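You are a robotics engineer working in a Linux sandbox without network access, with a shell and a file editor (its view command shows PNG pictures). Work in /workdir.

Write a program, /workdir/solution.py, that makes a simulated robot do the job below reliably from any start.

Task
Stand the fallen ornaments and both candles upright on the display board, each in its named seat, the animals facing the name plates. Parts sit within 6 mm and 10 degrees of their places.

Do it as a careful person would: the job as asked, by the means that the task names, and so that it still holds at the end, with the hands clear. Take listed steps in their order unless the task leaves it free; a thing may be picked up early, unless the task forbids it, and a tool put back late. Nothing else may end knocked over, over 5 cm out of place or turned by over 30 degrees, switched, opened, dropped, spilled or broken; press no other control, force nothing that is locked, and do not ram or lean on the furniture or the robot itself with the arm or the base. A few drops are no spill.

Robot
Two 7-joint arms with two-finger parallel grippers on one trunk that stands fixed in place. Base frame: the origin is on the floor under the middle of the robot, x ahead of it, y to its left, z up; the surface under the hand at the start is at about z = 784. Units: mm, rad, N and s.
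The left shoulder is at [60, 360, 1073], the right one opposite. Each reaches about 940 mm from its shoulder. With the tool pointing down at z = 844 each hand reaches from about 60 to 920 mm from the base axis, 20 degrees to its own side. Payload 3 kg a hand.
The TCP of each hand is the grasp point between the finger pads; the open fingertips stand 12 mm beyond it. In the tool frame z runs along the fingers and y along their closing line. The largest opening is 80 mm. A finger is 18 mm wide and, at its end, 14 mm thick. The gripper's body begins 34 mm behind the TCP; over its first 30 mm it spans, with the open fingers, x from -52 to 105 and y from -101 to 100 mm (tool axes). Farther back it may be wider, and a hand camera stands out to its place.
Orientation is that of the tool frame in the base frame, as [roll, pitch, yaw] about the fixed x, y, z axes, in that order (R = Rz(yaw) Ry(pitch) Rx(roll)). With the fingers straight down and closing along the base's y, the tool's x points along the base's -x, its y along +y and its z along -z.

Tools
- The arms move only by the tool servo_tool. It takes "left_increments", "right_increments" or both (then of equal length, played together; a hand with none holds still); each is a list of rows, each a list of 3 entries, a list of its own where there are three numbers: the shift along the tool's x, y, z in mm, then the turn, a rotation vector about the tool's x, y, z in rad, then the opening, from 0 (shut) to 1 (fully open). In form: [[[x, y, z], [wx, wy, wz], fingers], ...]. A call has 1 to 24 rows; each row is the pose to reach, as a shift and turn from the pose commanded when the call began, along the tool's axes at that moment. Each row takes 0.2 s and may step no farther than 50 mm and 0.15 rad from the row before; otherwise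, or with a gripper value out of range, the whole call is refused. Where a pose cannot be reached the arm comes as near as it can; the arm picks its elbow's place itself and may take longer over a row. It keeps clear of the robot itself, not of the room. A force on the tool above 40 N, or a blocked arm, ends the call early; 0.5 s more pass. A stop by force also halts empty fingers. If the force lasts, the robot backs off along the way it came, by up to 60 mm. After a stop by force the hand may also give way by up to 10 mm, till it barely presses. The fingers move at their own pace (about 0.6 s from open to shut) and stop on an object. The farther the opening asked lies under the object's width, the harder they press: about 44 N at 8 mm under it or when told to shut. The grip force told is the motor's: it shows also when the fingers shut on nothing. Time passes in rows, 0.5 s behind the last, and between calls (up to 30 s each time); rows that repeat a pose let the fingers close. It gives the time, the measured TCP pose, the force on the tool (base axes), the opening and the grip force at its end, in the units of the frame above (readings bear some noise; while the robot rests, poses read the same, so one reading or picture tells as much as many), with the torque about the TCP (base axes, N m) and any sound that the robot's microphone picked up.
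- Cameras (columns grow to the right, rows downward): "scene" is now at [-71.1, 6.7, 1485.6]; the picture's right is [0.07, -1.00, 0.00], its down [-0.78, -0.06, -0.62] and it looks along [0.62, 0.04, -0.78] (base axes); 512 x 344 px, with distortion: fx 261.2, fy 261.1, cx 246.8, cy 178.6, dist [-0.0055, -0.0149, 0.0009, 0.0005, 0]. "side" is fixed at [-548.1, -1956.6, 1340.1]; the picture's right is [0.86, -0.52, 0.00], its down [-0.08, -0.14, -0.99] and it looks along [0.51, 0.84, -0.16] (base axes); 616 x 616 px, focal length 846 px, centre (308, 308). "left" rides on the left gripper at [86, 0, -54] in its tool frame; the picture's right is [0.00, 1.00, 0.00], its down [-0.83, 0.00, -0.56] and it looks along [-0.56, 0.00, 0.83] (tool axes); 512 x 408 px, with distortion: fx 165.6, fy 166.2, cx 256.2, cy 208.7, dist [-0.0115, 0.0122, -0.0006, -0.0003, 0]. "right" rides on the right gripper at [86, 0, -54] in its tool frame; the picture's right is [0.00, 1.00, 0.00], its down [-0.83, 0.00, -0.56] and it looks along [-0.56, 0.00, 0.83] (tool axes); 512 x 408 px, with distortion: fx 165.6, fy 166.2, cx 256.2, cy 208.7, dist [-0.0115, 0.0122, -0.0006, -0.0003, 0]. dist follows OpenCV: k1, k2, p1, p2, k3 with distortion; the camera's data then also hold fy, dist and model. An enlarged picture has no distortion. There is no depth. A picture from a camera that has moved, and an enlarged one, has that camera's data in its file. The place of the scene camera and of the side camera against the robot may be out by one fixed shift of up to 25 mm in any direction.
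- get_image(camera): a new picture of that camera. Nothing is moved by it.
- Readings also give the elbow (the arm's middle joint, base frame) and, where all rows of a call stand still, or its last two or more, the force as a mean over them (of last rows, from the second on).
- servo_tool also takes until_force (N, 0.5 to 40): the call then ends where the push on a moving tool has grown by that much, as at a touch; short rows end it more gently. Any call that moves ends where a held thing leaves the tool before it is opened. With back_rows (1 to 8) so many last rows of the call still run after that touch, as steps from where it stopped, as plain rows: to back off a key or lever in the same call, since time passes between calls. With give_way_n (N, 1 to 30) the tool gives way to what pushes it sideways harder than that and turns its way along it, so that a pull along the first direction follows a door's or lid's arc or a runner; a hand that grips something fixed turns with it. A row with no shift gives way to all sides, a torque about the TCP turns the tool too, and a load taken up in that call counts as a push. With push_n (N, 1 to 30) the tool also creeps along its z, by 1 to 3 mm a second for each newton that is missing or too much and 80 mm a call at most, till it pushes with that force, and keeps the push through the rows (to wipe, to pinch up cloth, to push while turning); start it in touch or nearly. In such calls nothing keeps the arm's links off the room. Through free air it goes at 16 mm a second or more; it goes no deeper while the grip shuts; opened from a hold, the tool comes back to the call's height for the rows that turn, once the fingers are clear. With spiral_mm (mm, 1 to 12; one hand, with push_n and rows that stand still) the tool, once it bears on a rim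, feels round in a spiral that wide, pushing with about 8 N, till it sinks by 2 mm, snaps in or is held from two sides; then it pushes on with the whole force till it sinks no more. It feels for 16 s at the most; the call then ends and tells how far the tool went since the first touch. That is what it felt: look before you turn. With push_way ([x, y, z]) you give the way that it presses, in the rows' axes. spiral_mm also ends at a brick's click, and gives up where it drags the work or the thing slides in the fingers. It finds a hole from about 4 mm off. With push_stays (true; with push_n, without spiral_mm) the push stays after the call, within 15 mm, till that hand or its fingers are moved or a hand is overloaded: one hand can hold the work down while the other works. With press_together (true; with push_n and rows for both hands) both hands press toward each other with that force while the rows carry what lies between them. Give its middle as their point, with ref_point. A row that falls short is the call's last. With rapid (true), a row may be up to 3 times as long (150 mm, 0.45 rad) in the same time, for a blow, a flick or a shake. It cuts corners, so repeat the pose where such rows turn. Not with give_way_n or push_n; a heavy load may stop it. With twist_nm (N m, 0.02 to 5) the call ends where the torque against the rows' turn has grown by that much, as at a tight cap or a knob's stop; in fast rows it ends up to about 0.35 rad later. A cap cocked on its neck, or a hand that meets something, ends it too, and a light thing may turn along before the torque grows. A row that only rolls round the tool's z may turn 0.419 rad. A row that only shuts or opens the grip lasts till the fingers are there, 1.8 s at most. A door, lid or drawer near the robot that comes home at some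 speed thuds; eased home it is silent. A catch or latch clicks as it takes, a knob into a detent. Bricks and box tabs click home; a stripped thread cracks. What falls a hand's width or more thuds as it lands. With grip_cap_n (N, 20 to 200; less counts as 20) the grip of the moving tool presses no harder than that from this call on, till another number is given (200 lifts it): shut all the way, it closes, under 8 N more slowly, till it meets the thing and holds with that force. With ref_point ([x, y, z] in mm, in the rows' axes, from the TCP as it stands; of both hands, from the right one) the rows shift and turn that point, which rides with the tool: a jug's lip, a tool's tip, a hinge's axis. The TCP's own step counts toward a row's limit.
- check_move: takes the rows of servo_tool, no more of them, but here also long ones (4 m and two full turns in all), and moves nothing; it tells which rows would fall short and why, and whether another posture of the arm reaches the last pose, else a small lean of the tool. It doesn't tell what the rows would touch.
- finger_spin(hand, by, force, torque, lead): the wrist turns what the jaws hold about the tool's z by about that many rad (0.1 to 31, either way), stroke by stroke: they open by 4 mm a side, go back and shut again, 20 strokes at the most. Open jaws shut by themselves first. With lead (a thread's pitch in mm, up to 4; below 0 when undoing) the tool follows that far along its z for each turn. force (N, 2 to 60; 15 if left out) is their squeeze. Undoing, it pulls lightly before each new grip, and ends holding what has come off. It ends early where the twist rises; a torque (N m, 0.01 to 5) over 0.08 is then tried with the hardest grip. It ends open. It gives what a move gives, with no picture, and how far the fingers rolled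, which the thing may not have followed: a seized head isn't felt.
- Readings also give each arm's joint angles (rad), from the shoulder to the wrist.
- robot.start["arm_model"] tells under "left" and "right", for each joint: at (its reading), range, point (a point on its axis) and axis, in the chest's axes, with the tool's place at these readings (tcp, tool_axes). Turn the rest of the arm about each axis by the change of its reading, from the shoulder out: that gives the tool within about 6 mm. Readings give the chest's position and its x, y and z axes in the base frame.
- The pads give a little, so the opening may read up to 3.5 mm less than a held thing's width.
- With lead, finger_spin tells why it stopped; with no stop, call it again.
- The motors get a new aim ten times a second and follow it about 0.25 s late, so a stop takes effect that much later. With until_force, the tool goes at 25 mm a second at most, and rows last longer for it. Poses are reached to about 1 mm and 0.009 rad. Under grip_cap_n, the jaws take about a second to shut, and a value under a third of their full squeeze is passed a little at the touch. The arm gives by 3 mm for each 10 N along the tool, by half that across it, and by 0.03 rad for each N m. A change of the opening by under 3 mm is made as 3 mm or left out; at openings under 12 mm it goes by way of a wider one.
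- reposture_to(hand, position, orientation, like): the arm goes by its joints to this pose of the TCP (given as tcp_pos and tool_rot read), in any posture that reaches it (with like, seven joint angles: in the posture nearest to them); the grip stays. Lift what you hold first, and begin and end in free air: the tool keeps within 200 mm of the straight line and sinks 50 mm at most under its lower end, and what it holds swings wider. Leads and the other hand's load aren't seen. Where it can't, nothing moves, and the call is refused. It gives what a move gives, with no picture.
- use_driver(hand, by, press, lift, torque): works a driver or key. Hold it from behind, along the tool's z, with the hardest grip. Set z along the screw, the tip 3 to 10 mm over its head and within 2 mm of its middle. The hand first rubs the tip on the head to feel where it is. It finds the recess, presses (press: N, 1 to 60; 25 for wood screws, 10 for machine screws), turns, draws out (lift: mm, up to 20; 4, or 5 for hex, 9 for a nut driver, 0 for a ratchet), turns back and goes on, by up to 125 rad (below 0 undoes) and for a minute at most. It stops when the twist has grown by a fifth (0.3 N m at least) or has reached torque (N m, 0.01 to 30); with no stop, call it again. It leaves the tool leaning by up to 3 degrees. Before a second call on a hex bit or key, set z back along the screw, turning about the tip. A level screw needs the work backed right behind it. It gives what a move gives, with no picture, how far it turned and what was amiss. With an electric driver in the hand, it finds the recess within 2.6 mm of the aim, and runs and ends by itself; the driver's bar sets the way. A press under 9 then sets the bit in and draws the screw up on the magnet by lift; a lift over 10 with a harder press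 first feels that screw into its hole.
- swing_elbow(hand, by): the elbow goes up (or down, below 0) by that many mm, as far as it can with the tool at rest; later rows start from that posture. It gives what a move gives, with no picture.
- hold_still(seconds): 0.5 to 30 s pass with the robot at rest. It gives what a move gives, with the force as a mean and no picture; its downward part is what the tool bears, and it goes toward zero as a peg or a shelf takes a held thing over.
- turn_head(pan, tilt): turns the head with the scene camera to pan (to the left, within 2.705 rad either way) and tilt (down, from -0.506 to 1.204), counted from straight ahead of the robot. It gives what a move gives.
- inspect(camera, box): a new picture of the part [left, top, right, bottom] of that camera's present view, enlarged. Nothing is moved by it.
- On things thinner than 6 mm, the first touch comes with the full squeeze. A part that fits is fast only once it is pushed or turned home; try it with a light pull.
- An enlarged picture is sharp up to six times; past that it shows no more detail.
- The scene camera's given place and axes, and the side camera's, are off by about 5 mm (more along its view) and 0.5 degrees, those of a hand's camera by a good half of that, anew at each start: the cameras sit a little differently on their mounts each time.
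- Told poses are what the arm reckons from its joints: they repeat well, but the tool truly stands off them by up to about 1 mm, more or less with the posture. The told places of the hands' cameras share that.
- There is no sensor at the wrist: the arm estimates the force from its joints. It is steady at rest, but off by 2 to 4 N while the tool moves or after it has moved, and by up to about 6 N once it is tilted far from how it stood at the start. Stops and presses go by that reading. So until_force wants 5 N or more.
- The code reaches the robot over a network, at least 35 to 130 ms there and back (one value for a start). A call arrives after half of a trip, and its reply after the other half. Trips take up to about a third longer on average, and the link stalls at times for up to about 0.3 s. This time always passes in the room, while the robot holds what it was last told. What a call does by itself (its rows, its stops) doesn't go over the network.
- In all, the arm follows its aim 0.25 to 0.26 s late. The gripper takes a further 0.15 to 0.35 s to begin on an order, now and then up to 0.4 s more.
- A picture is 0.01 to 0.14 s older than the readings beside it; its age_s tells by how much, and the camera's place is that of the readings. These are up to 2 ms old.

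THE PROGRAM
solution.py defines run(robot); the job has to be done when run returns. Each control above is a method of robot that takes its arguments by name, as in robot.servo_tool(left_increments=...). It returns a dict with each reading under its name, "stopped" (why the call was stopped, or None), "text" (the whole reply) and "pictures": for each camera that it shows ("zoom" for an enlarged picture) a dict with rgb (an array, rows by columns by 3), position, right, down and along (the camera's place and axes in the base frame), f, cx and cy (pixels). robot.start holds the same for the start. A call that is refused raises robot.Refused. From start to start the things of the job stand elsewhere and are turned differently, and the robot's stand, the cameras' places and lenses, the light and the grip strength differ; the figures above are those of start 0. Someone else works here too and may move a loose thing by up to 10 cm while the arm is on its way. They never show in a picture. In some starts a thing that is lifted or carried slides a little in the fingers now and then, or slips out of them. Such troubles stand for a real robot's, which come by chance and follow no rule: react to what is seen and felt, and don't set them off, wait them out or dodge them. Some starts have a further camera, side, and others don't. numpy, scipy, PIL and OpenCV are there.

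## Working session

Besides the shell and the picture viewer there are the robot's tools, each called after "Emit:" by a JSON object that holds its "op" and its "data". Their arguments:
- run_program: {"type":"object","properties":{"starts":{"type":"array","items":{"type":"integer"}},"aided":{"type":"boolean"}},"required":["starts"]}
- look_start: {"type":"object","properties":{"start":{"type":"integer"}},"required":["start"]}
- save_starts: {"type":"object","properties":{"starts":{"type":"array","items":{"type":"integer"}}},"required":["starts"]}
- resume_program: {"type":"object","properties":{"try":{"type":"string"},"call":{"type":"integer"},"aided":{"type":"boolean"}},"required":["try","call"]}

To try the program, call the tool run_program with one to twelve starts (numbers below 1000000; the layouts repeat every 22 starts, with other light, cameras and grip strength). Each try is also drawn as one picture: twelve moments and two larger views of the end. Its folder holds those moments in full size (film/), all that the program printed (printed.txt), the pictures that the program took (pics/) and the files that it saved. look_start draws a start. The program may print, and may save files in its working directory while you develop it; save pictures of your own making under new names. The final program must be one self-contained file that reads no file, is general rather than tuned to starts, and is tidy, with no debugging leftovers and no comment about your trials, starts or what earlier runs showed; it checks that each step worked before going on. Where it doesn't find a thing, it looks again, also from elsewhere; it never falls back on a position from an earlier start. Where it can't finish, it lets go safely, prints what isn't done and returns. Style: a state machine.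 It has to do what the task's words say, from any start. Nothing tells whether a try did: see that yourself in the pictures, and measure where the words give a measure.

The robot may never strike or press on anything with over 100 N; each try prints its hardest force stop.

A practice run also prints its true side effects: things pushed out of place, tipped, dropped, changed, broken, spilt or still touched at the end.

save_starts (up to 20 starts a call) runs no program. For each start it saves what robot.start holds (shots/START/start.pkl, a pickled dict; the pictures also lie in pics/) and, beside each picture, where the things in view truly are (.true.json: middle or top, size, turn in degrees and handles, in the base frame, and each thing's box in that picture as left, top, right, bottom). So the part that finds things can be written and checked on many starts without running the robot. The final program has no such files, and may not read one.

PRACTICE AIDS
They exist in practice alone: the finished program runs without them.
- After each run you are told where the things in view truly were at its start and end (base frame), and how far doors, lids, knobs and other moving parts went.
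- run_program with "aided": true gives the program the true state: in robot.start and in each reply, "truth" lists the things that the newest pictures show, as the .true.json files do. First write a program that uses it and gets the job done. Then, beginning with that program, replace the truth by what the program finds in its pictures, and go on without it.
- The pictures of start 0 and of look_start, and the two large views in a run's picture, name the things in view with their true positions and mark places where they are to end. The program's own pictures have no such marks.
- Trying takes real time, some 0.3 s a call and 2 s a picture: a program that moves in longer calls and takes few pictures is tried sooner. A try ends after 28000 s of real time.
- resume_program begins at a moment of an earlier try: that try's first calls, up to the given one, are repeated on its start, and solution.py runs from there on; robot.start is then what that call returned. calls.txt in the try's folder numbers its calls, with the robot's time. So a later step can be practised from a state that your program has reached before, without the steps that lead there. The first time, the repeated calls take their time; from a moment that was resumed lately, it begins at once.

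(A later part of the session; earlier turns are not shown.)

```bash
cd /workdir && cat src/80_skills.py src/90_job.py
```

```text
# ------------------------------------------------------------------ handling

RIM_HEIGHT = 4.7
RIM_SEARCH = ((0, 0), (0, 0), (2.5, 0), (-2.5, 0), (0, 2), (0, -2))


def grip(hand, thing, grasp, frame):
    """Shuts the fingers on the thing at this pose, and checks by their opening that they hold it as meant."""
    width = hand.shut()
    least = 0.6 * thing.shape.least_width if grasp.rough else grasp.width - 9
    if not least < width < min(grasp.width + 6, grasp.opening - 3):
        raise Trouble(f"the {hand.name} hand met {width:.0f} mm in place of the {thing.name}'s {grasp.width:.0f} mm")
    off = apply(inverse(frame @ grasp.tool), hand.tool[:3, 3]) * (1, 0, 1)
    hand.load, hand.grasp = thing, Grasp(grasp.tool @ pose(None, off), grasp.width)


def close_in(hand, thing, goal):
    if hand.line(backed(goal, 45), 10, PULL_N) or hand.feel(goal) > 4:
        raise Trouble(f"the {hand.name} hand met something on its way to the {thing.name}")


def pick_up(thing, reach, views):
    """Grips the thing. Returns False, without touching it, if a last look calls for another plan."""
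    hand, grasp, shape = reach.hand, reach.grasp, thing.shape
    cell = hand.cell
    hand.other.park()
    hand.open(grasp.opening)
    reach.enter()
    views.insert(0, zoom_on(cell.cameras[hand.name], shape, thing.pose))
    locate(cell, thing, views)
    place = nearest(shape.variants(thing.pose), reach.place)
    goal = place @ grasp.tool
    if departs(goal, reach.goal, 8, 8) or clearance(pick_obstacles(cell, thing), approaches(goal[None]), grasp.opening)[0] < 0:
        return False
    close_in(hand, thing, goal)
    grip(hand, thing, grasp, place)
    thing.pose, thing.seat, thing.picked_at = None, None, place
    thing.picks += 1
    return True


def measure_load(hand, helper):
    """Sees how the held thing sits in the fingers, with the hand's own camera and one that looks from the side."""
    def tried(guess, reaches, handicap):
        frame = fit(shape, guess, views, HELD_PLAY, screens, reaches, pads)
        return np.average([agreement(shape, frame, view, screens) for view in views], weights=(2, 1)) - handicap, frame

    cell, shape, believed = hand.cell, hand.load.shape, hand.load_pose
    views = [zoom_on(camera, shape, believed) for camera in (helper, cell.cameras[hand.name])]
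    pads, screens = backed(hand.tool, -PAD_MIDDLE), cell.screens()
    found = [tried(believed, NEAR_SEARCH, 0), tried(believed, WIDE_SEARCH, 0.01)]
    if max(score for score, _ in found) < GOOD and abs(unit(views[0].eye - pads[:3, 3]) @ pads[:3, 1]) > 0.3:
        found += [tried(guess, NEAR_SEARCH, 0.04) for guess in held_guesses(views[0], shape, believed, pads, screens)]
    score, frame = max(found, key=lambda one: one[0])
    if score > 0.35:
        hand.grasp = Grasp(inverse(frame) @ hand.tool, hand.grasp.width)
    return views


def hand_over(gives):
    """Passes the held thing to the other hand. Returns False if it has moved in the fingers too far for this plan."""
    giver, taker, grasp = gives.hand, gives.takes.hand, gives.takes.grasp
    thing, planned = giver.load, giver.grasp
    giver.travel(gives.joints[-1], gives.goal)
    taker.open(grasp.opening)
    gives.takes.enter()
    measure_load(giver, giver.cell.cameras[taker.name])
    goal = giver.load_pose @ grasp.tool
    if departs(giver.grasp.tool, planned.tool, 12, 15) or passing_gap(giver.grasp, grasp, inverse(giver.tool) @ goal) < 1:
        return False
    close_in(taker, thing, goal)
    grip(taker, thing, grasp, giver.load_pose)
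    let_go(giver)
    taker.check({"stopped": None})
    return True


def let_go(hand):
    """Opens the fingers and draws the hand back along them."""
    opening = hand.grasp.opening
    hand.load = hand.grasp = None
    hand.open(opening)
    hand.line(backed(hand.tool, APPROACH), 6, PULL_N)


def post_watch(holder, goal):
    """Brings the other hand's camera to watch a setting down; if there is no room, the head's has to do."""
    reach = plan_watch(holder, goal)
    if reach:
        reach.hand.open(OPENING)
        reach.enter()
    return holder.cell.cameras[reach.hand.name if reach else "scene"]


def lower(hand, goal):
    """Feels down to the goal and a little beyond. Returns how far above it the held thing came to bear."""
    hand.settle(shifted(goal, Z * (POCKET_DEPTH + 4)))
    hand.feel(shifted(goal, -Z * 7), 2)
    return hand.tool[2, 3] - goal[2, 3]


def set_down(reach):
    """Sets the held thing on the reach's place and returns the views of it there.

    Returns None, still holding it, if it has moved in the fingers too far for this plan.
    """
    hand, thing, place, seat = reach.hand, reach.hand.load, reach.place, reach.seat
    cell = hand.cell
    hand.other.park()
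    reach.enter()
    watcher = post_watch(hand, reach.goal)
    for attempt, aside in enumerate(RIM_SEARCH):
        for height in (HOVER, 16)[bool(attempt):]:
            if hand.line(shifted(place @ hand.grasp.tool, Z * height), 6, PULL_N):
                raise Trouble(f"the {thing.name} met something on its way down")
            measure_load(hand, watcher)
            goal = place @ hand.grasp.tool
            if departs(goal, reach.goal, 15, 15) or clearance(cell.obstacles(hand), descents(goal[None]), hand.grasp.opening)[0] < 0:
                return None
        height = lower(hand, shifted(goal, (*aside, 0)))
        measure_load(hand, watcher)
        if not seat or (height < RIM_HEIGHT and sits_in(cell, seat, hand.load_pose)):
            thing.pose = hand.load_pose
            let_go(hand)
            return [zoom_on(camera, thing.shape, thing.pose) for camera in (watcher, cell.cameras[hand.name])]
        hand.line(shifted(hand.tool, Z * 8), 4, PULL_N)
    raise Trouble(f"the {thing.name} does not go into its seat")


def shift_aside(hand):
    """Lifts the gripped thing a little and lays it down farther from the others."""
    thing, start = hand.load, hand.tool
    reach = plan_shifting(hand, thing, hand.grasp, thing.picked_at)
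    if reach:
        shift = (reach.place - thing.picked_at)[:3, 3]
        hand.line(shifted(start, Z * 12 + shift * (0.5, 0, 0)), 4, PULL_N)
        hand.line(shifted(start, Z * 12 + shift), 5, PULL_N)
        hand.feel(shifted(hand.tool, Z * (start[2, 3] - hand.tool[2, 3])), 2)
    thing.pose = shifted(thing.picked_at, (hand.tool - start)[:3, 3] * (1, 1, 0))
    let_go(hand)


def sits_in(cell, seat, frame):
    """Whether a thing at this pose stands in the seat: in place, facing the right way, with no foot on the rim."""
    off = inverse(nearest(seat.poses(cell.board), frame)) @ frame
    feet = apply(off, border(np.zeros(3), seat.half - 4, seat.round)[0])
    return not departs(off, np.eye(4), 5, 180 if seat.round else 8) and is_upright(off) and feet[:, 2].max() < RIM_HEIGHT


def check_seat(cell, thing, views):
    """Measures whether the thing stands in a free seat of its name, and notes that seat."""
    thing.seat = None
    for seat in cell.free_seats(thing) if is_upright(thing.pose) else ():
        if difference(seat.poses(cell.board)[0], thing.pose)[0] < 12 and sits_in(
                cell, seat, fit(thing.shape, thing.pose, views, SEATED_PLAY, cell.screens(thing))):
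            thing.seat = seat
    return thing.seat is not None


# --------------------------------------------------------- the state machine

MOST_TROUBLES, MOST_PICKS, MOST_SHIFTS, MOST_REPLANS = 30, 9, 3, 4
WAYS_TO_SEAT, LAY, SHIFT = ("seat", "stand", "pass"), ("lay",), ("shift",)
POT_ROOM = 40.0


class Job:
    """Each state is a method that does one step, checks it and returns the next state."""

    def __init__(self, robot):
        self.cell = Cell(robot)
        self.aligned = False
        self.thing = self.purposes = self.views = self.reach = None
        self.replans = self.troubles = 0

    @property
    def holder(self):
        return next((hand for hand in self.cell.hands.values() if hand.load), None)

    def run(self):
        state = self.align
        while state:
            try:
                state = state()
            except Trouble as trouble:
                print(f"{state.__name__}: {trouble}")
                self.troubles += 1
                if self.thing:
                    self.thing.setbacks += 1
                state = self.recover if self.troubles < MOST_TROUBLES else self.finish

    def align(self):
        align_cameras(self.cell)
        self.aligned = True
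        return self.survey

    def survey(self):
        self.thing = None
        survey(self.cell)
        return self.choose

    def agenda(self):
        """What to try next, the best first: things, each with the purposes to pick it up for."""
        waiting = [thing for thing in self.cell.placed()
                   if not thing.seat and thing.setbacks < MOST_SETBACKS and thing.picks < MOST_PICKS]
        small, pots = ([thing for thing in waiting if thing.shape.leafy == leafy] for leafy in (False, True))
        in_the_way = [pot for pot in pots if not pot.shifts
                      and any(ball_gaps(thing.balls[None], pot.balls)[0] < POT_ROOM for thing in small)]
        rounds = ((in_the_way, SHIFT), (small, WAYS_TO_SEAT), (pots if small else [], SHIFT), (small, LAY), (small, SHIFT),
                  (pots, WAYS_TO_SEAT), (pots, LAY))
        return [(thing, purposes) for things, purposes in rounds for thing in things
                if purposes != SHIFT or thing.shifts < MOST_SHIFTS]

    def choose(self):
        looks = {}
        for self.thing, self.purposes in self.agenda():
            self.views = looks[self.thing] = looks.get(self.thing) or examine(self.cell, self.thing)
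            if check_seat(self.cell, self.thing, self.views):
                return self.survey
            self.reach, self.replans = plan_pick(self.cell, self.thing, self.purposes), 0
            if self.reach:
                return self.pick
        lost = [thing for thing in self.cell.things if thing.pose is None and thing.setbacks < MOST_SETBACKS]
        return self.survey if lost else self.finish

    def count_replan(self):
        self.replans += 1
        if self.replans > MOST_REPLANS:
            self.replans = 0
            raise Trouble(f"no plan for the {self.thing.name} holds")

    def pick(self):
        if not pick_up(self.thing, self.reach, self.views):
            self.count_replan()
            self.reach = plan_pick(self.cell, self.thing, self.purposes)
            return self.pick if self.reach else self.choose
        self.purposes = (self.reach.purpose,)
        return self.shift if self.reach.purpose == "shift" else self.lift

    def shift(self):
        self.thing.shifts += 1
        shift_aside(self.holder)
        return self.recover

    def lift(self):
        self.holder.withdraw()
        return self.route

    def route(self):
        """Plans where the held thing goes next, as it now sits in the fingers."""
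        hand, thing = self.holder, self.thing
        purposes = LAY if thing.setbacks >= MOST_SETBACKS else ("seat", *self.purposes, *WAYS_TO_SEAT, "lay")
        for purpose in dict.fromkeys(purposes):
            if purpose != "shift" and np.isfinite(purpose_cost(thing.shape, hand.grasp, purpose)):
                self.reach = plan_onward(hand, thing, hand.grasp, purpose, thing.picked_at)
                if self.reach:
                    return self.pass_on if purpose == "pass" else self.place
        return self.abandon

    def pass_on(self):
        if hand_over(self.reach):
            self.purposes = ("stand",)
        else:
            self.count_replan()
        self.holder.other.park()
        return self.route

    def place(self):
        self.views = set_down(self.reach)
        if self.views:
            return self.verify
        self.count_replan()
        self.holder.other.park()
        return self.lift

    def verify(self):
        cell, thing = self.cell, self.thing
        locate(cell, thing, self.views)
        if self.reach.seat:
            if not check_seat(cell, thing, self.views):
                raise Trouble(f"the {thing.name} does not stand in its seat")
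            print(f"the {thing.name} stands in its seat")
        return self.survey

    def abandon(self):
        """Lowers the held thing straight down until it bears on something, and lets go."""
        hand = self.holder
        hand.feel(shifted(hand.tool, Z * (TABLE_HEIGHT - 5 - self.thing.shape.lowest(hand.load_pose))))
        self.thing.pose = hand.load_pose
        let_go(hand)
        raise Trouble(f"there was no way on for the {self.thing.name}")

    def recover(self):
        """Frees the hands, and goes on with what one of them holds or else with a new look round."""
        for hand in self.cell.hands.values():
            if hand.lost_load:
                hand.load = hand.grasp = None
            if not hand.load and hand.fingers == 0:
                hand.open(max(hand.width + 12, 30))
        for hand in sorted(self.cell.hands.values(), key=lambda hand: hand.load is not None) if self.cell.board is not None else ():
            hand.withdraw()
        if not self.holder:
            return self.survey if self.aligned else self.align
        self.holder.other.park()
        return self.lift if self.thing.setbacks < MOST_SETBACKS + 2 else self.abandon

    def finish(self):
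        """Lets go, takes the hands clear and tells what is not done."""
        steps = [self.abandon] * bool(self.holder)
        steps += [self.cell.park_hands, *(hand.park for hand in self.cell.hands.values())] * self.aligned
        for step in steps:
            try:
                step()
            except Trouble as trouble:
                print(f"finish: {trouble}")
        undone = [thing.name for thing in self.cell.things if not thing.seat]
        print("Not done: " + ", ".join(undone) if undone else "All things stand in their seats.")


def run(robot):
    Job(robot).run()
```

```bash
cd /workdir && cat dev/record.py dev/trace.py dev/only.py dev/resume.py dev/offline.py dev/fake.py tools/brief.sh tools/build.sh tools/run.sh; ls runs dev tools /tmp/*.py
```

```text
import pickle,time
np.set_printoptions(precision=2,suppress=True,linewidth=200)
def six(T): return np.r_[T[:3,3],Rotation.from_matrix(T[:3,:3]).as_euler('xyz',degrees=True)]
REC=[]; TAG=['']; LOG=open('log.txt','w')
def log(*a): print(*a,file=LOG,flush=True)
_vi=View.__init__
def _vinit(s,camera,picture,boxes,balls):
    _vi(s,camera,picture,boxes,balls); c=camera.cell; s.number=len(REC)
    REC.append(dict(picture={**{k:picture[k] for k in('position','right','down','along','f','cx','cy')},'jpg':cv2.imencode('.jpg',picture['rgb'],[cv2.IMWRITE_JPEG_QUALITY,97,cv2.IMWRITE_JPEG_SAMPLING_FACTOR,cv2.IMWRITE_JPEG_SAMPLING_FACTOR_444])[1]},cam=camera.name,boxes=boxes,balls=balls,tag=TAG[0],
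      truth=c.readings.get('truth'),error=camera.error.copy(),cast=camera.cast.copy(),board=c.board,time=c.readings['time_s'],
      things=[(t.name,t.pose) for t in c.things],seats=[t.seat and SEATS.index(t.seat) for t in c.things],freshener=c.freshener,hands={n:(h.tool,h.width,h.joints,h.load and h.load.name,h.load and h.load_pose) for n,h in c.hands.items()}))
View.__init__=_vinit
def dump(c):
    pickle.dump(dict(views=REC,board=c.board,errors={n:k.error for n,k in c.cameras.items()},casts={n:k.cast for n,k in c.cameras.items()},
       start={k:v for k,v in c.robot.start.items() if k!='pictures'}),open('rec.pkl','wb'))

# ---- development tracing
NAMES={'spray':'spray','candle':'gold candle','flowers':'flower pot'}
def truth_of(c,name,near):
    T=[x for x in c.readings.get('truth') or () if NAMES.get(name,name) in x['name']]
    return min(T,key=lambda x:np.linalg.norm(x['centre']-near)) if T else None
def vs_truth(c,name,frame):
    if frame is None: return None
    ce=apply(frame,SHAPES[name].centre); x=truth_of(c,name,ce)
    return x and f"err{(ce-x['centre']).round(1)} tilt {math.degrees(math.acos(min(1,frame[2,2]))):.0f}/{x['tilt']} yaw {math.degrees(math.atan2(frame[1,0],frame[0,0])):.0f}/{x['yaw']}"
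CALLS=[0]; T0=time.time()
_call=Cell.call
def _c(s,control,**a):
    CALLS[0]+=1; r=_call(s,control,**a)
    if r['stopped']: 
        h=a.get('hand') or ('left' if 'left_increments' in a else 'right')
        log('      stop',CALLS[0],control,h,r['stopped'][:70],np.array(r[h+'_tcp_pos']),np.array(r[h+'_contact_force']))
    snd=[l for l in r['text'].split('\n') if 'sound' in l.lower() or 'heard' in l.lower()]
    if snd: log('      SOUND',CALLS[0],snd)
    return r
Cell.call=_c
def wrap_state(name):
    f=getattr(Job,name)
    @functools.wraps(f)
    def g(s):
        TAG[0]=name+' '+(s.thing.name if s.thing else ''); t=time.process_time()
        log(f"{name} {s.thing.name if s.thing else ''} call {CALLS[0]} view {len(REC)} t {s.cell.readings['time_s']:.0f} real {time.time()-T0:.0f}")
        try: r=f(s)
        except Trouble as e: log('   TROUBLE',e); raise
        if name in('choose','route') and s.reach and r.__name__ in('pick','place','pass_on'):
            q=s.reach; g_=q.grasp or (q.takes and q.takes.grasp)
            log('   plan',s.thing.name,q.hand.name,q.purpose or r.__name__,f'cost {q.cost:.1f}',six(q.goal).round(),g_ and f'at {g_.tool[:3,3].round()} lean {g_.lean:.0f} w {g_.width:.0f}')
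        if name=='survey':
            log('   '+'; '.join(f"{t.name} {'SEAT' if t.seat else None if t.pose is None else t.centre.round()}" for t in s.cell.things))
        if name=='verify' and STOP_AFTER and s.thing.name==STOP_AFTER: return None
        return r
    setattr(Job,name,g)
for n in 'align survey choose pick shift lift route pass_on place verify abandon recover finish'.split(): wrap_state(n)
_locate=locate
def locate(cell,thing,views):
    old=thing.pose; _locate(cell,thing,views)
    log('   locate',thing.name,[v.number for v in views],np.array([agreement(thing.shape,thing.pose,v,cell.screens(thing)) for v in views]),'moved',np.array(difference(old,thing.pose,thing.shape.centre)),vs_truth(cell,thing.name,thing.pose))
_ml=measure_load
def measure_load(hand,*h):
    old=hand.load_pose; t=time.process_time(); v=_ml(hand,*h); d=inverse(hand.tool)@hand.load_pose@inverse(old)@hand.tool
    log('   load',hand.load.name,[x.number for x in v],np.array([agreement(hand.load.shape,hand.load_pose,x,hand.cell.screens()) for x in v]),'moved',six(d).round(1),vs_truth(hand.cell,hand.load.name,hand.load_pose),f'w {hand.width} {time.process_time()-t:.1f}s')
    for x in v: REC[x.number]['fitted']=(hand.load.name,hand.load_pose)
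    return v
_grip=grip
def grip(hand,thing,grasp,frame):
    log('   grip off',six(inverse(frame@grasp.tool)@hand.tool).round(1),'force',hand.reading('contact_force'))
    _grip(hand,thing,grasp,frame); log('   grip',hand.width,round(grasp.width,1),hand.reading('gripper_force'),hand.reading('contact_force'))
_lower=lower
def lower(hand,goal):
    r=_lower(hand,goal); log('   lower',round(r,1),six(inverse(goal)@hand.tool).round(1),hand.reading('contact_force')); return r
_cal=calibrate
def calibrate(board,views,bp,cp,screens=()):
    b,m=_cal(board,views,bp,cp,screens)
    if len(views)>1 or m<0.7: log('   board',[v.number for v in views],six(inverse(board)@b),round(m,2))
    if len(views)==1 and m>0.6: REC[views[0].number]['anchor']=board@inverse(b)
    return b,m
_si=sits_in
def sits_in(cell,seat,frame):
    r=_si(cell,seat,frame); log('   sits',r,six(inverse(nearest(seat.poses(cell.board),frame))@frame).round(1),vs_truth(cell,seat.name,frame)); return r
_pw=plan_watch
def plan_watch(holder,goal):
    t=time.process_time(); r=_pw(holder,goal)
    log('   watch',r and (round(r.cost,1),(apply(r.goal,holder.cell.cameras[r.hand.name].mount[:3,3])-goal[:3,3]).round()),f'{time.process_time()-t:.1f}s'); return r
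_pg=passing_gap
STOP_AFTER=None
def run(robot):
    j=Job(robot)
    try: j.run()
    finally: dump(j.cell); log('end',CALLS[0],len(REC),j.cell.readings['time_s'],time.time()-T0,time.process_time())

# ---- experiment: only some things, by start number
import os
START=int(os.getcwd().split('start')[-1].split('_')[0])
ONLY=PLAN.get(START)
_ag=Job.agenda
def _agenda(s): return [(t,p) for t,p in _ag(s) if not ONLY or t.name in ONLY or (t.name=='flowers' and p==SHIFT and t.shifts<1)]
Job.agenda=_agenda

# ---- development: rebuild the job from a recorded view
import glob
class Proxy:
    def __init__(s,robot,n): s.r=robot; s.start=pickle.load(open(f'/workdir/shots/{n}/start.pkl','rb'))
    def __getattr__(s,k): return getattr(s.r,k)
def restore(robot,run,view,load=None):
    d=pickle.load(open(f'/workdir/runs/{run}/rec.pkl','rb')); r=d['views'][view]
    j=Job(Proxy(robot,int(run.split('start')[1]))); c=j.cell; c.readings.update(robot.start); j.aligned=True
    c.board,c.freshener=d['board'],r['freshener']
    for n,k in c.cameras.items(): k.error,k.cast=d['errors'][n],d['casts'][n]
    for t,(_,p),s in zip(c.things,r['things'],r['seats']): t.pose=p; t.seat=None if s is None else SEATS[s]
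    for n,h in c.hands.items():
        h.fingers=min(1,h.width/80); tool,w,_,name,lp=r['hands'][n]
        if name and load is not False:
            h.load=j.thing=next(t for t in c.things if t.name==name and t.pose is None); h.grasp=Grasp(inverse(lp)@tool,w+2); h.fingers=0.; h.load.picked_at=lp; j.purposes=('seat',)
    return j
def go(j,state):
    while state:
        try: state=state()
        except Trouble as e:
            print(f"{state.__name__}: {e}"); j.troubles+=1
            if j.thing: j.thing.setbacks+=1
            state=j.recover if j.troubles<6 else j.finish
import pickle,sys,time,json,glob
sys.path.insert(0,'/workdir/tools')
from grid import grid
np.set_printoptions(precision=2,suppress=True,linewidth=200)
class OffCam:
    def __init__(s,name): s.cell=None; s.name=name; s.error=np.eye(4); s.cast=np.zeros(3); s.hand=name in HANDS
def old_views(run,cams):
    out=[]
    for p in pickle.load(open(f'/workdir/runs/{run}/shots.pkl','rb')):
        if p['cam'] not in cams: continue
        boxes=[]
        for h,T,w in (('left',p['TL'],p['wl']),('right',p['TR'],p['wr'])): boxes+=(Gripper.at(w).in_view if h==p['cam'] else Gripper.at(w).boxes).moved(T)
        v=View(cams[p['cam']],p,boxes,np.vstack([move_balls(T,WRIST_BALLS) for T in (p['TL'],p['TR'])])); v.tag=p['tag']; v.rgb=p['rgb']; out.append(v)
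    return out
def draw(v,pts,size=320,zoom=True,cols=None):
    uv=v.pixels(pts)
    if not len(uv): return np.zeros((size,size,3),np.uint8)
    c=(uv.min(0)+uv.max(0))/2; k=size/(np.ptp(uv,axis=0).max()*1.3)
    if not zoom: c=v.size/2; k=size/v.size.max()
    M=np.array([[k,0,size/2-k*c[0]],[0,k,size/2-k*c[1]]])
    im=cv2.warpAffine(v.rgb[:,:,::-1].copy(),M,(size,size),flags=cv2.INTER_CUBIC); im=cv2.convertScaleAbs(im,alpha=110/max(im.mean(),50))
    for i,u in enumerate(uv@M[:,:2].T+M[:,2]): cv2.circle(im,tuple((u*8).astype(int)),5,(255,0,255) if cols is None or cols[i] else (0,255,0),-1,cv2.LINE_AA,3)
    return im
def six(T): return np.r_[T[:3,3],Rotation.from_matrix(T[:3,:3]).as_euler('xyz',degrees=True)]
def load_rec(run,final=True):
    d=pickle.load(open(glob.glob(f'/workdir/runs/{run}*/rec.pkl')[0],'rb')); cams={n:OffCam(n) for n in('left','right','scene')}
    for n,c in cams.items(): c.error=d['errors'][n]; c.cast=d['casts'][n]
    d['cams']=cams; cc=Cell.__new__(Cell); cc.board=d['board']
    for c in cams.values(): c.cell=cc
    def view(i):
        r=d['views'][i]; p=dict(r['picture']); p['rgb']=cv2.imdecode(p['jpg'],1)
        v=View(cams[r['cam']],p,r['boxes'],r['balls']); v.rgb=p['rgb']; v.tag=r['tag']; v.rec=r; v.number=i; v.told=r.get('anchor',np.eye(4))@v.told; return v
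    d['view']=view; d['tags']=[(r['cam'],r['tag']) for r in d['views']]
    d['of']=lambda tag,hand: [view(i) for i,(c,t) in enumerate(d['tags']) if t==tag and (c!='scene')==hand]
    return d
def known(d,i,name=None,k=0):
    r=d['views'][i]; P=[p for n,p in r['things'] if n==name]; return P[k]
def screens_of(d,i,name,k=0):
    r=d['views'][i]; skip=[j for j,(n,p) in enumerate(r['things']) if n==name][k]
    return [move_balls(p,SHAPES[n].balls) for j,(n,p) in enumerate(r['things']) if j!=skip and p is not None]
def show(v,shape,frame,size=280,screens=()):
    p=shape.outline(frame,v.eye)[0]; return draw(v,p,size,cols=v.sees(p,screens))
def true_of(d,name):
    out={}
    for r in d['views']:
        for t in r['truth'] or ():
            if name in t['name'] and 'small' not in t['name'] and 'snuffer' not in t['name']: out[tuple(np.round(np.array(t['centre'])/30))]=t
    return list(out.values())
def cell_at(d,i,n=0):
    c=Cell(FakeRobot(n)); r=d['views'][i]; c.board=d['board']; c.freshener=r['freshener']
    for t,(_,p),s in zip(c.things,r['things'],r['seats']): t.pose=p; t.seat=None if s is None else SEATS[s]
    for h in c.hands.values(): c.robot.set(h.name,h.arm.outline(h.home[None])[0][0],h.home)
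    c.readings.update(c.robot.r); return c
import pickle,sys
class FakeRefused(Exception): pass
class FakeRobot:
    Refused=FakeRefused
    def __init__(s,n):
        s.start=pickle.load(open(f'/workdir/shots/{n}/start.pkl','rb'))
        import json; s.start['truth']=json.load(open(f'/workdir/shots/{n}/pics/000_scene.true.json'))['things']
        s.r={k:v for k,v in s.start.items() if k not in('pictures','truth','arm_model')}; s.r['stopped']=None
        ch=pose(np.array(s.start['chest axes']).T,s.start['chest position']); s.arm={h:Arm(s.start['arm_model'][h],ch) for h in HANDS}; s.trace=[]
    def T(s,h): return pose(Rotation.from_euler('xyz',s.r[h+'_tool_rot']).as_matrix(),s.r[h+'_tcp_pos'])
    def set(s,h,T,q):
        s.r[h+'_tcp_pos']=T[:3,3].tolist(); s.r[h+'_tool_rot']=Rotation.from_matrix(T[:3,:3]).as_euler('xyz').tolist(); s.r[h+'_joint angles']=list(q)
    def reposture_to(s,hand,position,orientation,like):
        s.r['time_s']+=1+np.abs(np.array(like)-s.r[hand+'_joint angles']).max()/.6; s.trace.append((hand,np.round(position)))
        s.set(hand,pose(Rotation.from_euler('xyz',orientation).as_matrix(),position),like); return dict(s.r)
    def servo_tool(s,left_increments=None,right_increments=None,**kw):
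        for h,rows in (('left',left_increments),('right',right_increments)):
            if rows:
                T=s.T(h)@twist(np.r_[rows[-1][0],rows[-1][1]]); q=s.arm[h].follow(np.array(s.r[h+'_joint angles']),T[None]); s.r['time_s']+=.5+.2*len(rows)
                if q is not None: s.set(h,T,q[0])
                s.r[h+'_width']=80*rows[-1][2]
        return dict(s.r)
    def get_image(s,**k): return dict(s.r)
    inspect=get_image
#!/bin/bash
# usage: tools/brief.sh run [pattern] : the log without routine lines
cut -c1-${W:-170} /workdir/runs/$1*/log.txt | grep -v -E "^(route|lift|verify|survey|choose|pick) |^   panda (SEAT|\[|None)|grip off|changed by as|watch|^   board \[" | sed 's/  */ /g'
#!/bin/bash
# usage: tools/build.sh [dev files] : solution.py from the modules and optional dev files
cat /workdir/src/*.py "$@" > /workdir/solution.py; python3 -m py_compile /workdir/solution.py && wc -l /workdir/solution.py
#!/bin/bash
# usage: tools/run.sh script.py args : runs the script after all modules and the offline helpers
f=$1; shift; cat /workdir/src/*.py /workdir/dev/offline.py /workdir/dev/fake.py $f > /tmp/all_$$.py; OMP_NUM_THREADS=1 OPENBLAS_NUM_THREADS=1 python3 /tmp/all_$$.py "$@"
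/tmp/a.py
/tmp/a2.py
/tmp/all_1115.py
/tmp/all_1116.py
/tmp/all_1143.py
/tmp/all_1162.py
/tmp/all_1197.py
/tmp/all_1373.py
/tmp/all_1374.py
/tmp/all_1647.py
/tmp/all_1652.py
/tmp/all_1674.py
/tmp/all_1696.py
/tmp/all_1720.py
/tmp/all_1855.py
/tmp/all_1877.py
/tmp/all_1898.py
/tmp/all_1918.py
/tmp/all_1940.py
/tmp/all_1944.py
/tmp/all_1967.py
/tmp/all_1971.py
/tmp/all_1991.py
/tmp/all_2011.py
/tmp/all_2036.py
/tmp/all_2057.py
/tmp/all_2081.py
/tmp/all_2144.py
/tmp/all_2162.py
/tmp/all_2183.py
/tmp/all_2208.py
/tmp/all_2230.py
/tmp/all_2307.py
/tmp/all_2337.py
/tmp/all_2360.py
/tmp/all_2379.py
/tmp/all_2387.py
/tmp/all_2398.py
/tmp/all_2408.py
/tmp/all_2428.py
/tmp/all_2429.py
/tmp/all_2563.py
/tmp/all_2564.py
/tmp/all_2620.py
/tmp/all_2621.py
/tmp/all_2702.py
/tmp/all_2703.py
/tmp/all_2708.py
/tmp/all_2749.py
/tmp/all_2750.py
/tmp/all_2861.py
/tmp/all_2882.py
/tmp/all_2901.py
/tmp/all_2964.py
/tmp/all_2982.py
/tmp/all_2987.py
/tmp/all_3008.py
/tmp/all_3032.py
/tmp/all_3056.py
/tmp/all_3059.py
/tmp/all_3099.py
/tmp/all_3125.py
/tmp/all_3145.py
/tmp/all_3171.py
/tmp/all_3191.py
/tmp/all_3217.py
/tmp/all_3237.py
/tmp/all_3243.py
/tmp/all_3267.py
/tmp/all_3469.py
/tmp/all_3493.py
/tmp/all_3516.py
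/tmp/all_3535.py
/tmp/all_3561.py
/tmp/all_3582.py
/tmp/all_3619.py
/tmp/all_3640.py
/tmp/all_3660.py
/tmp/all_3683.py
/tmp/all_3684.py
/tmp/all_3709.py
/tmp/all_3965.py
/tmp/all_3990.py
/tmp/all_4267.py
/tmp/all_4288.py
/tmp/all_4317.py
/tmp/all_4336.py
/tmp/all_4551.py
/tmp/all_4568.py
/tmp/all_4611.py
/tmp/all_4629.py
/tmp/all_4652.py
/tmp/all_4673.py
/tmp/all_4677.py
/tmp/all_4758.py
/tmp/all_4782.py
/tmp/all_4785.py
/tmp/all_978.py
/tmp/b.py
/tmp/b2.py
/tmp/c.py
/tmp/fr.py
/tmp/l.py
/tmp/p.py
/tmp/p1.py
/tmp/p2.py
/tmp/p3.py
/tmp/pairs.py
/tmp/pf2.py
/tmp/plan.py
/tmp/play.py
/tmp/pot.py
/tmp/potfit.py
/tmp/probe.py
/tmp/q.py
/tmp/t.py
/tmp/v.py
/tmp/x.py
/tmp/y.py

dev:
base.py
big.py
bundle.py
collect.py
common.py
e1.py
e2.py
e3.py
e4.py
e5.py
e6.py
e7.py
e8.py
e9.py
ev1.py
f1.py
fake.py
kin.py
minicell.py
offline.py
only.py
plan0.py
record.py
resume.py
trace.py
turn.py
view.py

runs:
004_start0
005_start0
006_start0
007_start0
008_start0
009_start0
010_start0
011_start0
012_start0
013_start1
014_start12
014_start18
014_start19
014_start2
014_start27
015_start1
016_start0
016_start11
016_start13
016_start16
016_start21
016_start5
017_start0
018_start0
019_start13
020_start13
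021_start1
022_start1
023_start13
024_start0
024_start2
025_start1
025_start10
025_start11
025_start14
025_start15
025_start3
025_start4
025_start5
025_start6
025_start7
025_start8
025_start9
026_start0
026_start1
026_start13
026_start8
027_start8
028_start8

tools:
ba.py
brief.sh
build.sh
cam.py
carve.py
fitlib.py
flowers.npy
grid.py
mont.py
poses0.pkl
poses1.pkl
recal.pkl
rests.py
run.sh
shapes0.py
shapes1.pkl
sub.py
summ.py
t1.py
```

```bash
cd /workdir && W=200 tools/brief.sh 026_start1/ | tail -120; ls runs/026_start1
```

```text
calls.txt
film
film.png
log.txt
pics
printed.txt
rec.pkl
solution.pycut: '/workdir/runs/026_start1/*/log.txt': No such file or directory
```

```bash
cd /workdir && cut -c1-190 runs/026_start1/log.txt | grep -v -E "^(route|lift|verify|survey|choose) |^   panda (SEAT|\[|None)|changed by as|^   board \[" | sed 's/  */ /g' | awk '/flowers/{f=1} f' | tail -95
```

```text
 watch (np.float64(4.9), array([ 48., 248., 69.])) 0.5s
 load tiger [185, 186] [0.84 0.83] moved [-2. 1.9 -0.9 -0.8 2.2 -0.2] err[-0.4 -2. -1.1] tilt 2/2 yaw -180/-180.0 w 24.8 0.6s
 load tiger [187, 188] [0.85 0.83] moved [ 0.9 0. 0.1 -0.7 -0.3 -0.4] err[ 0.1 -1.7 -0.4] tilt 1/1 yaw -180/-180.0 w 24.8 0.6s
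 lower 1.5 [ 0.4 0.1 -1.5 0. -0.1 -0.1] [-0.1, 0.0, 3.5]
 load tiger [189, 190] [0.83 0.8 ] moved [-0.7 -0.3 0.1 -0. 0.4 -0.2] err[-0.8 -1.8 -0.5] tilt 0/2 yaw -180/180.0 w 24.8 0.6s
 sits True [ 0.1 -0.2 1.4 -0. 0.3 0.3] err[-0.8 -1.8 -0.5] tilt 0/2 yaw -180/180.0
 locate tiger [191, 192] [0.81 0.82] moved [1.54 0.86] err[-0.2 -1.4 -0.5] tilt 0/0 yaw 179/180.0
 sits True [-0.4 -1.7 1.3 -0.4 0.1 -0.5] err[-0.2 -1.3 -0.5] tilt 0/0 yaw 179/180.0
 locate flowers [195, 194] [0.88 0.65] moved [1.49 0.89] err[-103.4 66.7 -60.7] tilt 84/84 yaw -6/-104.0
 plan flowers left pass cost 12.2 [ 647. -189. 836. 179. 16. 165.] at [-19. 0. 44.] lean 100 w 66
pick flowers call 584 view 196 t 964 real 1027
 locate flowers [196, 195, 194] [0.88 0.59 0.46] moved [1.87 0.65] err[-104.1 68.4 -61. ] tilt 84/84 yaw -8/-104.0
 grip off [ 0. -0.3 -0.1 0.5 0.2 -0.2] force [1.1, 0.0, 2.1]
 grip 65.9 66.3 35.4 [1.4, 0.0, 2.4]
 plan flowers left pass_on cost 4.7 [385. 20. 959. 90. 90. 0.] at [19. -0. 64.] lean 80 w 72
pass_on flowers call 594 view 197 t 989 real 1046
 load flowers [197, 198] [0.73 0.5 ] moved [ 1.5 0.8 -0.8 0.1 -1.4 0.1] err[ 40.6 -26.8 -130.1] tilt 9/9 yaw -90/180.0 w 65.9 0.2s
 grip off [-0.8 0.2 -0.4 -0.1 -0.1 0. ] force [-0.5, 2.1, 3.9]
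 grip 69.5 71.7 36.2 [-1.8, 0.6, 3.8]
 plan flowers right place cost 2.6 [ 529. -252. 857. 180. -80. 90.] None
place flowers call 606 view 199 t 1016 real 1076
 watch (np.float64(7.4), array([161., 297., 72.])) 0.6s
 load flowers [199, 200] [0.49 0.78] moved [ 2. 0.2 -0.7 -0.3 -1.1 0.4] err[ 40.9 -46.9 -122. ] tilt 1/0 yaw -91/180.0 w 69.5 1.4s
 load flowers [201, 202] [0.44 0.72] moved [ 1.1 0.4 1.6 0.4 -5.3 1.4] err[ 40.5 -44.3 -125.1] tilt 5/1 yaw -90/-180.0 w 69.5 1.4s
 lower 4.4 [ 4.4 0.5 0.2 -0. 0.1 0.4] [-1.0, 2.4, 4.2]
 load flowers [203, 204] [0.4 0.65] moved [ 20.3 2.3 5.6 6.7 -11.3 -1.4] err[ 42.9 -30.8 -110.1] tilt 11/7 yaw -84/180.0 w 69.5 1.4s
 sits False [ 5.1 0.5 21.4 -0.8 -11.4 6.4] err[ 42.9 -30.8 -110.1] tilt 11/7 yaw -84/180.0
 TROUBLE the flowers met something on its way down
recover flowers call 626 view 205 t 1040 real 1107
abandon flowers call 629 view 205 t 1047 real 1115
 TROUBLE there was no way on for the flowers
recover flowers call 633 view 205 t 1057 real 1124
 locate flowers [208, 207] [0.82 0.21] moved [23.08 8.19] err[ 37.4 -39.1 -131.7] tilt 0/7 yaw -95/175.0
 sits False [-7.3 -0. -0.2 0.9 2.6 -8.8] err[ 35.9 -34.1 -131.9] tilt 3/7 yaw -99/175.0
 plan flowers right seat cost 4.7 [ 528. -251. 858. 178. -80. 87.] at [19. -0. 64.] lean 80 w 72
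pick flowers call 640 view 209 t 1066 real 1134
 locate flowers [209, 208, 207] [0.72 0.79 0.25] moved [1.97 0.55] err[ 37.3 -40.3 -130.1] tilt 1/7 yaw -95/175.0
 grip off [-0.4 0.1 0.6 -0.1 0.1 0.1] force [1.5, 0.6, 3.8]
 grip 69.8 71.7 34.9 [2.1, 0.6, 4.1]
 plan flowers right place cost 2.4 [ 529. -251. 857. 180. -80. 90.] None
place flowers call 647 view 210 t 1083 real 1144
 watch (np.float64(7.4), array([161., 295., 71.])) 0.5s
 load flowers [210, 211] [0.5 0.63] moved [ 4.9 2.1 0.9 15.2 -6.4 5.9] err[ 33.5 -40.9 -124.9] tilt 11/6 yaw -75/180.0 w 69.8 1.3s
 plan flowers right place cost 2.2 [327. 128. 841. 111. -81. 174.] None
place flowers call 655 view 212 t 1095 real 1159
 watch (np.float64(2.7), array([229., 103., 60.])) 0.5s
 load flowers [212, 213] [0.36 0.61] moved [-0.1 -0.2 1.9 -9.6 -0.7 -7.4] err[ 64.6 -16.4 -118.8] tilt 8/11 yaw -69/-165.0 w 69.8 1.2s
 load flowers [214, 215] [0.61 0.73] moved [-1.6 -1.3 0.7 -5.6 1.3 -0. ] err[ 51. -11.7 -126.2] tilt 1/7 yaw -65/-155.0 w 69.8 1.4s
 plan flowers right place cost 2.7 [ 528. -254. 854. -180. -85. 90.] None
place flowers call 668 view 216 t 1118 real 1188
 watch (np.float64(7.4), array([161., 299., 75.])) 0.5s
 load flowers [216, 217] [0.35 0.76] moved [-0.2 0.5 -0.3 -0.3 1.2 0.1] err[ 42. -35.1 -125.4] tilt 1/5 yaw -90/180.0 w 69.8 1.3s
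 load flowers [218, 219] [0.43 0.7 ] moved [-0.7 0. -0.7 -0.4 0.7 0.8] err[ 41. -38.7 -124.9] tilt 1/4 yaw -91/-180.0 w 69.8 1.4s
 lower 3.7 [ 3.7 0.4 -0.1 0.3 -0.1 -0.3] [-1.3, 2.9, 0.8]
 load flowers [220, 221] [0.54 0.46] moved [38.4 -1. 53.8 -1.7 15.4 -2.9] err[ 42.4 22.6 -85.7] tilt 16/3 yaw -90/-179.0 w 69.8 1.2s
 sits False [-74. 0.4 42.6 2.7 15.4 -0.1] err[ 42.4 22.6 -85.7] tilt 16/3 yaw -90/-179.0
 TROUBLE the flowers met something on its way down
recover flowers call 687 view 222 t 1142 real 1222
 plan flowers right place cost 1.9 [ 530. -318. 840. -174. -67. 86.] None
place flowers call 689 view 222 t 1146 real 1229
 watch (np.float64(7.4), array([160., 362., 89.])) 0.4s
 load flowers [222, 223] [0.55 0.66] moved [-3.9 -2.4 1.9 -1.9 2.6 1.6] err[ 39.3 17.2 -108.1] tilt 3/2 yaw -93/-179.0 w 69.5 1.3s
 TROUBLE the flowers met something on its way down
recover flowers call 696 view 224 t 1156 real 1242
 plan flowers right place cost 1.8 [ 533. -317. 844. -177. -65. 91.] None
place flowers call 699 view 224 t 1163 real 1250
 watch (np.float64(7.2), array([157., 362., 84.])) 0.6s
 load flowers [224, 225] [0.51 0.69] moved [-1.9 -2.1 0.4 -2.4 1.7 0.1] err[ 41.5 13.4 -107.2] tilt 2/4 yaw -92/-176.0 w 69.5 1.5s
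 TROUBLE the flowers met something on its way down
recover flowers call 707 view 226 t 1175 real 1266
 plan flowers right place cost 1.8 [ 535. -317. 846. -175. -63. 91.] None
place flowers call 710 view 226 t 1182 real 1274
 watch (np.float64(7.1), array([155., 361., 83.])) 0.5s
 load flowers [226, 227] [0.49 0.67] moved [ 1.2 -2.2 -1.6 -1.4 -0.8 0.7] err[ 39.2 10.4 -107.4] tilt 1/5 yaw -92/-174.0 w 69.5 1.6s
 TROUBLE the flowers met something on its way down
recover flowers call 717 view 228 t 1192 real 1289
 plan flowers right place cost 1.6 [ 370. 142. 833. -176. -64. 89.] None
place flowers call 720 view 228 t 1200 real 1298
 watch (np.float64(3.0), array([252., 83., 69.])) 0.5s
 load flowers [228, 229] [0.41 0.66] moved [ 2.9 -2.8 6.6 -2.9 9.3 0.6] err[ 42.4 18.4 -93.6] tilt 10/4 yaw -98/-177.0 w 69.5 1.6s
 TROUBLE the flowers met something on its way down
recover flowers call 733 view 230 t 1221 real 1325
 plan flowers right place cost 1.3 [ 368. 70. 834. -175. -55. 122.] None
place flowers call 737 view 230 t 1230 real 1336
 watch (np.float64(3.7), array([252., 185., 84.])) 0.5s
 load flowers [230, 231] [0.21 0.67] moved [ 0.9 1.5 -1. 1.1 -0.1 -1.1] err[ 35.5 27. -97.8] tilt 1/12 yaw -63/-143.0 w 68.8 1.2s
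 load flowers [232, 233] [0.46 0.62] moved [ 1.1 11.3 -2. 6. 1.7 -4.2] err[ 35.5 25.3 -92.8] tilt 3/12 yaw -58/-145.0 w 68.8 1.5s
 stop 749 servo_tool right stopped in row 1 (right hand): the force on the tool passed its limit [358.6 66.4 848.3] [-2.1 1.9 1.9]
 TROUBLE stopped in row 1 (right hand): the force on the tool passed its limit at 42 N (the readings are from after the stop); the commanded pose is now the measured one
recover flowers call 749 view 234 t 1247 real 1360
abandon flowers call 752 view 234 t 1255 real 1368
 TROUBLE there was no way on for the flowers
recover flowers call 756 view 234 t 1263 real 1375
finish call 764 view 241 t 1266 real 1382
end 764 241 1265.8 1381.7815096378326 187.929294274
```

View /workdir/runs/026_start0/film.png

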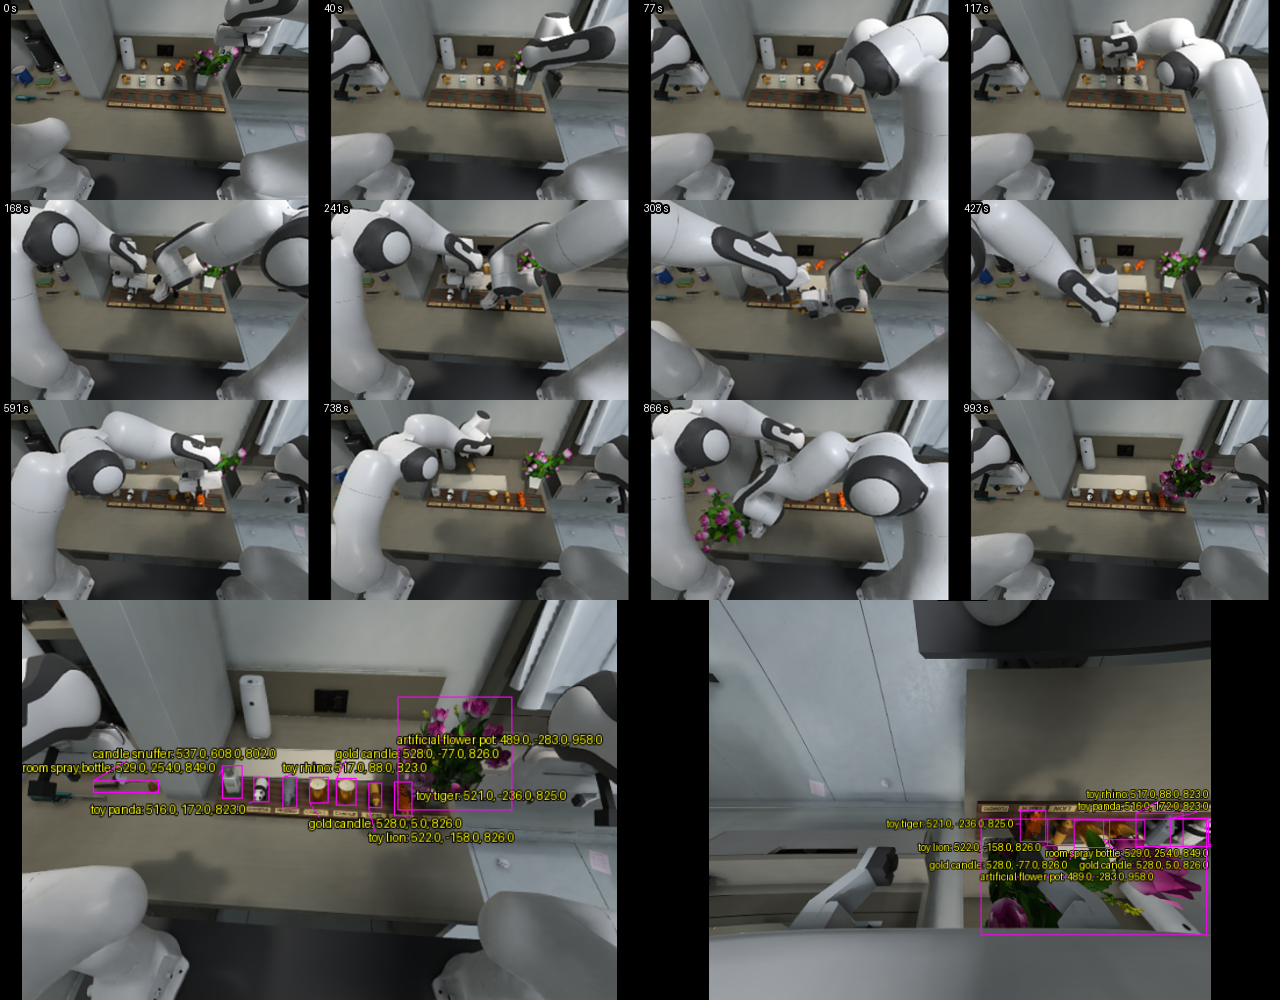

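```bash
cd /workdir && cat dev/view.py dev/big.py /tmp/potfit.py; tools/run.sh dev/big.py 026_start1/../026_start1 201 202 218 219 2>&1 | tail -3
```

```text
d=load_rec(sys.argv[1]); ims=[]
for a in sys.argv[2:]:
    i=int(a.split(':')[0]); v=d['view'](i); r=v.rec
    if 'fitted' in r: name,f=r['fitted']
    else:
        name=a.split(':')[1] if ':' in a else r['tag'].split()[-1]
        P=[p for n,p in d['views'][min(i+1,len(d['views'])-1)]['things'] if n==name and p is not None]
        f=min(P,key=lambda p:np.linalg.norm(v.pixels(p[None,:3,3])-v.size/2)) if P else None
    im=v.rgb[:,:,::-1].copy(); im=cv2.convertScaleAbs(im,alpha=120/max(im.mean(),50)); k=400/im.shape[1]; im=cv2.resize(im,(400,int(im.shape[0]*k)),interpolation=cv2.INTER_AREA)
    if f is not None:
        p=SHAPES[name].outline(f,v.eye)[0]; s=v.sees(p,[move_balls(f,SHAPES[name].foliage)])
        for u,q in zip(v.pixels(p)*k,s): cv2.circle(im,tuple(np.clip(u*8,-9999,9999).astype(int)),5,(255,0,255) if q else (0,255,0),-1,cv2.LINE_AA,3)
    cv2.putText(im,f"{i} {r['cam']} {r['tag']}",(3,14),0,.45,(0,255,255),1); ims.append(np.pad(im,((0,320-im.shape[0]),(0,0),(0,0))))
while len(ims)%4: ims.append(ims[0]*0)
cv2.imwrite('/workdir/viz/m.png',np.vstack([np.hstack(ims[i:i+4]) for i in range(0,len(ims),4)]))
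d=load_rec(sys.argv[1]); ims=[]
for a in sys.argv[2:]:
    i=int(a); v=d['view'](i); name,f=v.rec['fitted']
    im=v.rgb[:,:,::-1].copy(); im=(255*(im/255.)**.6).astype(np.uint8)
    p=SHAPES[name].outline(f,v.eye)[0]; u=v.pixels(p); lo,hi=np.maximum(u.min(0)-40,0).astype(int),np.minimum(u.max(0)+40,v.size).astype(int)
    k=520/max(hi-lo); im=cv2.resize(im[lo[1]:hi[1],lo[0]:hi[0]],None,fx=k,fy=k,interpolation=cv2.INTER_CUBIC)
    for q in ((u[::3]-lo+.5)*k-.5): cv2.circle(im,tuple(np.clip(q*8,-9999,9999).astype(int)),7,(255,0,255),-1,cv2.LINE_AA,3)
    cv2.putText(im,f"{i}",(3,14),0,.45,(0,255,255),1); ims.append(np.pad(im,((0,521-im.shape[0]),(0,521-im.shape[1]),(0,0))))
while len(ims)%3: ims.append(ims[0]*0)
cv2.imwrite('/workdir/viz/m.png',np.vstack([np.hstack(ims[i:i+3]) for i in range(0,len(ims),3)]))
sh=SHAPES['flowers']; data=[]
for run in ('026_start0','026_start1','026_start8','026_start13'):
    d=load_rec(run); V=d['views']
    idx=[i for i,r in enumerate(V) if r.get('fitted',(0,))[0]=='flowers']
    for i in idx[::2][:14]:
        vs=[d['view'](i),d['view'](i+1)]; h=V[i+1]['cam']; tool=V[i]['hands'][h][0]
        tr=[t for t in V[i+1]['truth'] if 'flower' in t['name']]
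        data.append((run[4:],i,vs,V[i]['hands'][h][4],V[i]['fitted'][1],tool,screens_of(d,i,'flowers'),tr[0] if tr else None))
def refit(vs,guesses,tool,scr):
    out=[]
    for g in guesses:
        for re in (NEAR_SEARCH,WIDE_SEARCH):
            f=fit(sh,g,vs,HELD_PLAY,scr,re,backed(tool,-PAD_MIDDLE)); out.append((np.array([agreement(sh,f,v,scr) for v in vs]),f))
    return max(out,key=lambda o:o[0].sum())
if __name__=='__main__' and sys.argv[1:]==['res']:
    res={}
    for run,i,vs,bel,old,tool,scr,tr in data:
        sc,f=refit(vs,(bel,old),tool,scr)
        print(run,i,sc,'vs old',six(inverse(old)@f).round(1),'tilt',round(math.degrees(math.acos(f[2,2])),1),tr and tr['tilt'],tr and apply(inverse(f),tr['centre']).round(0))
        for v in vs:
            p,n,k=sh.outline(f,v.eye); s=v.sees(p,[*scr,move_balls(f,sh.foliage)])
            p,n,k=p[s],n[s],k[s]
            if len(p)<10: continue
            o,c=v.edges(p,n,2,np.array([OUTWARD_MIXES.get(x,(0,0,0)) for x in k])); own=apply(inverse(f),p); nz=n@f[:3,2]
            cls=[a if a=='corner' else ('outer' if z<80 else 'inner') if a=='band' else 'bottom' if z<4 else 'top' if z>77 else 'side low' if z<40 else 'side high' for a,z in zip(k,own[:,2])]
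            for a in set(cls):
                m=(np.array(cls)==a); g=m&(c>.4)
                if m.sum()>8: res.setdefault((a,v is vs[1]),[]).append((np.median(o[g]) if g.sum()>5 else np.nan,g.sum()/m.sum()))
    for k in sorted(res): r=np.array(res[k]); print(k,len(r),np.nanpercentile(r[:,0],(25,50,75)),'clear',r[:,1].mean().round(2))
```

```bash
cd /workdir && cat > /tmp/full.py <<'EOF'
d=load_rec(sys.argv[1]); ims=[]
for a in sys.argv[2:]:
    i=int(a); v=d['view'](i); im=v.rgb[:,:,::-1].copy(); im=(255*(im/255.)**.6).astype(np.uint8)
    k=620/im.shape[1]; im=cv2.resize(im,None,fx=k,fy=k,interpolation=cv2.INTER_AREA)
    if 'fitted' in v.rec:
        name,f=v.rec['fitted']
        for q in ((v.pixels(SHAPES[name].outline(f,v.eye)[0])[::3]+.5)*k-.5): cv2.circle(im,tuple(np.clip(q*8,-9999,9999).astype(int)),7,(255,0,255),-1,cv2.LINE_AA,3)
    p=board_edges(d['board'],v.eye)[0]
    for q in ((v.pixels(p)+.5)*k-.5): cv2.circle(im,tuple(np.clip(q*8,-9999,9999).astype(int)),7,(0,255,255),-1,cv2.LINE_AA,3)
    cv2.putText(im,f"{i} {v.rec['cam']}",(3,14),0,.45,(0,255,255),1); ims.append(np.pad(im,((0,500-im.shape[0]),(0,621-im.shape[1]),(0,0))))
while len(ims)%2: ims.append(ims[0]*0)
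cv2.imwrite('/workdir/viz/m.png',np.vstack([np.hstack(ims[i:i+2]) for i in range(0,len(ims),2)]))
EOF
ls -d runs/026_start1*; sed -i "s#glob.glob(f'/workdir/runs/{run}\*/rec.pkl')\[0\]#sorted(glob.glob(f'/workdir/runs/{run}*/rec.pkl'),key=len)[0]#" dev/offline.py; tools/run.sh /tmp/full.py 026_start1 201 202 203 204 && echo ok
```

```text
runs/026_start1
runs/026_start13
ok
```

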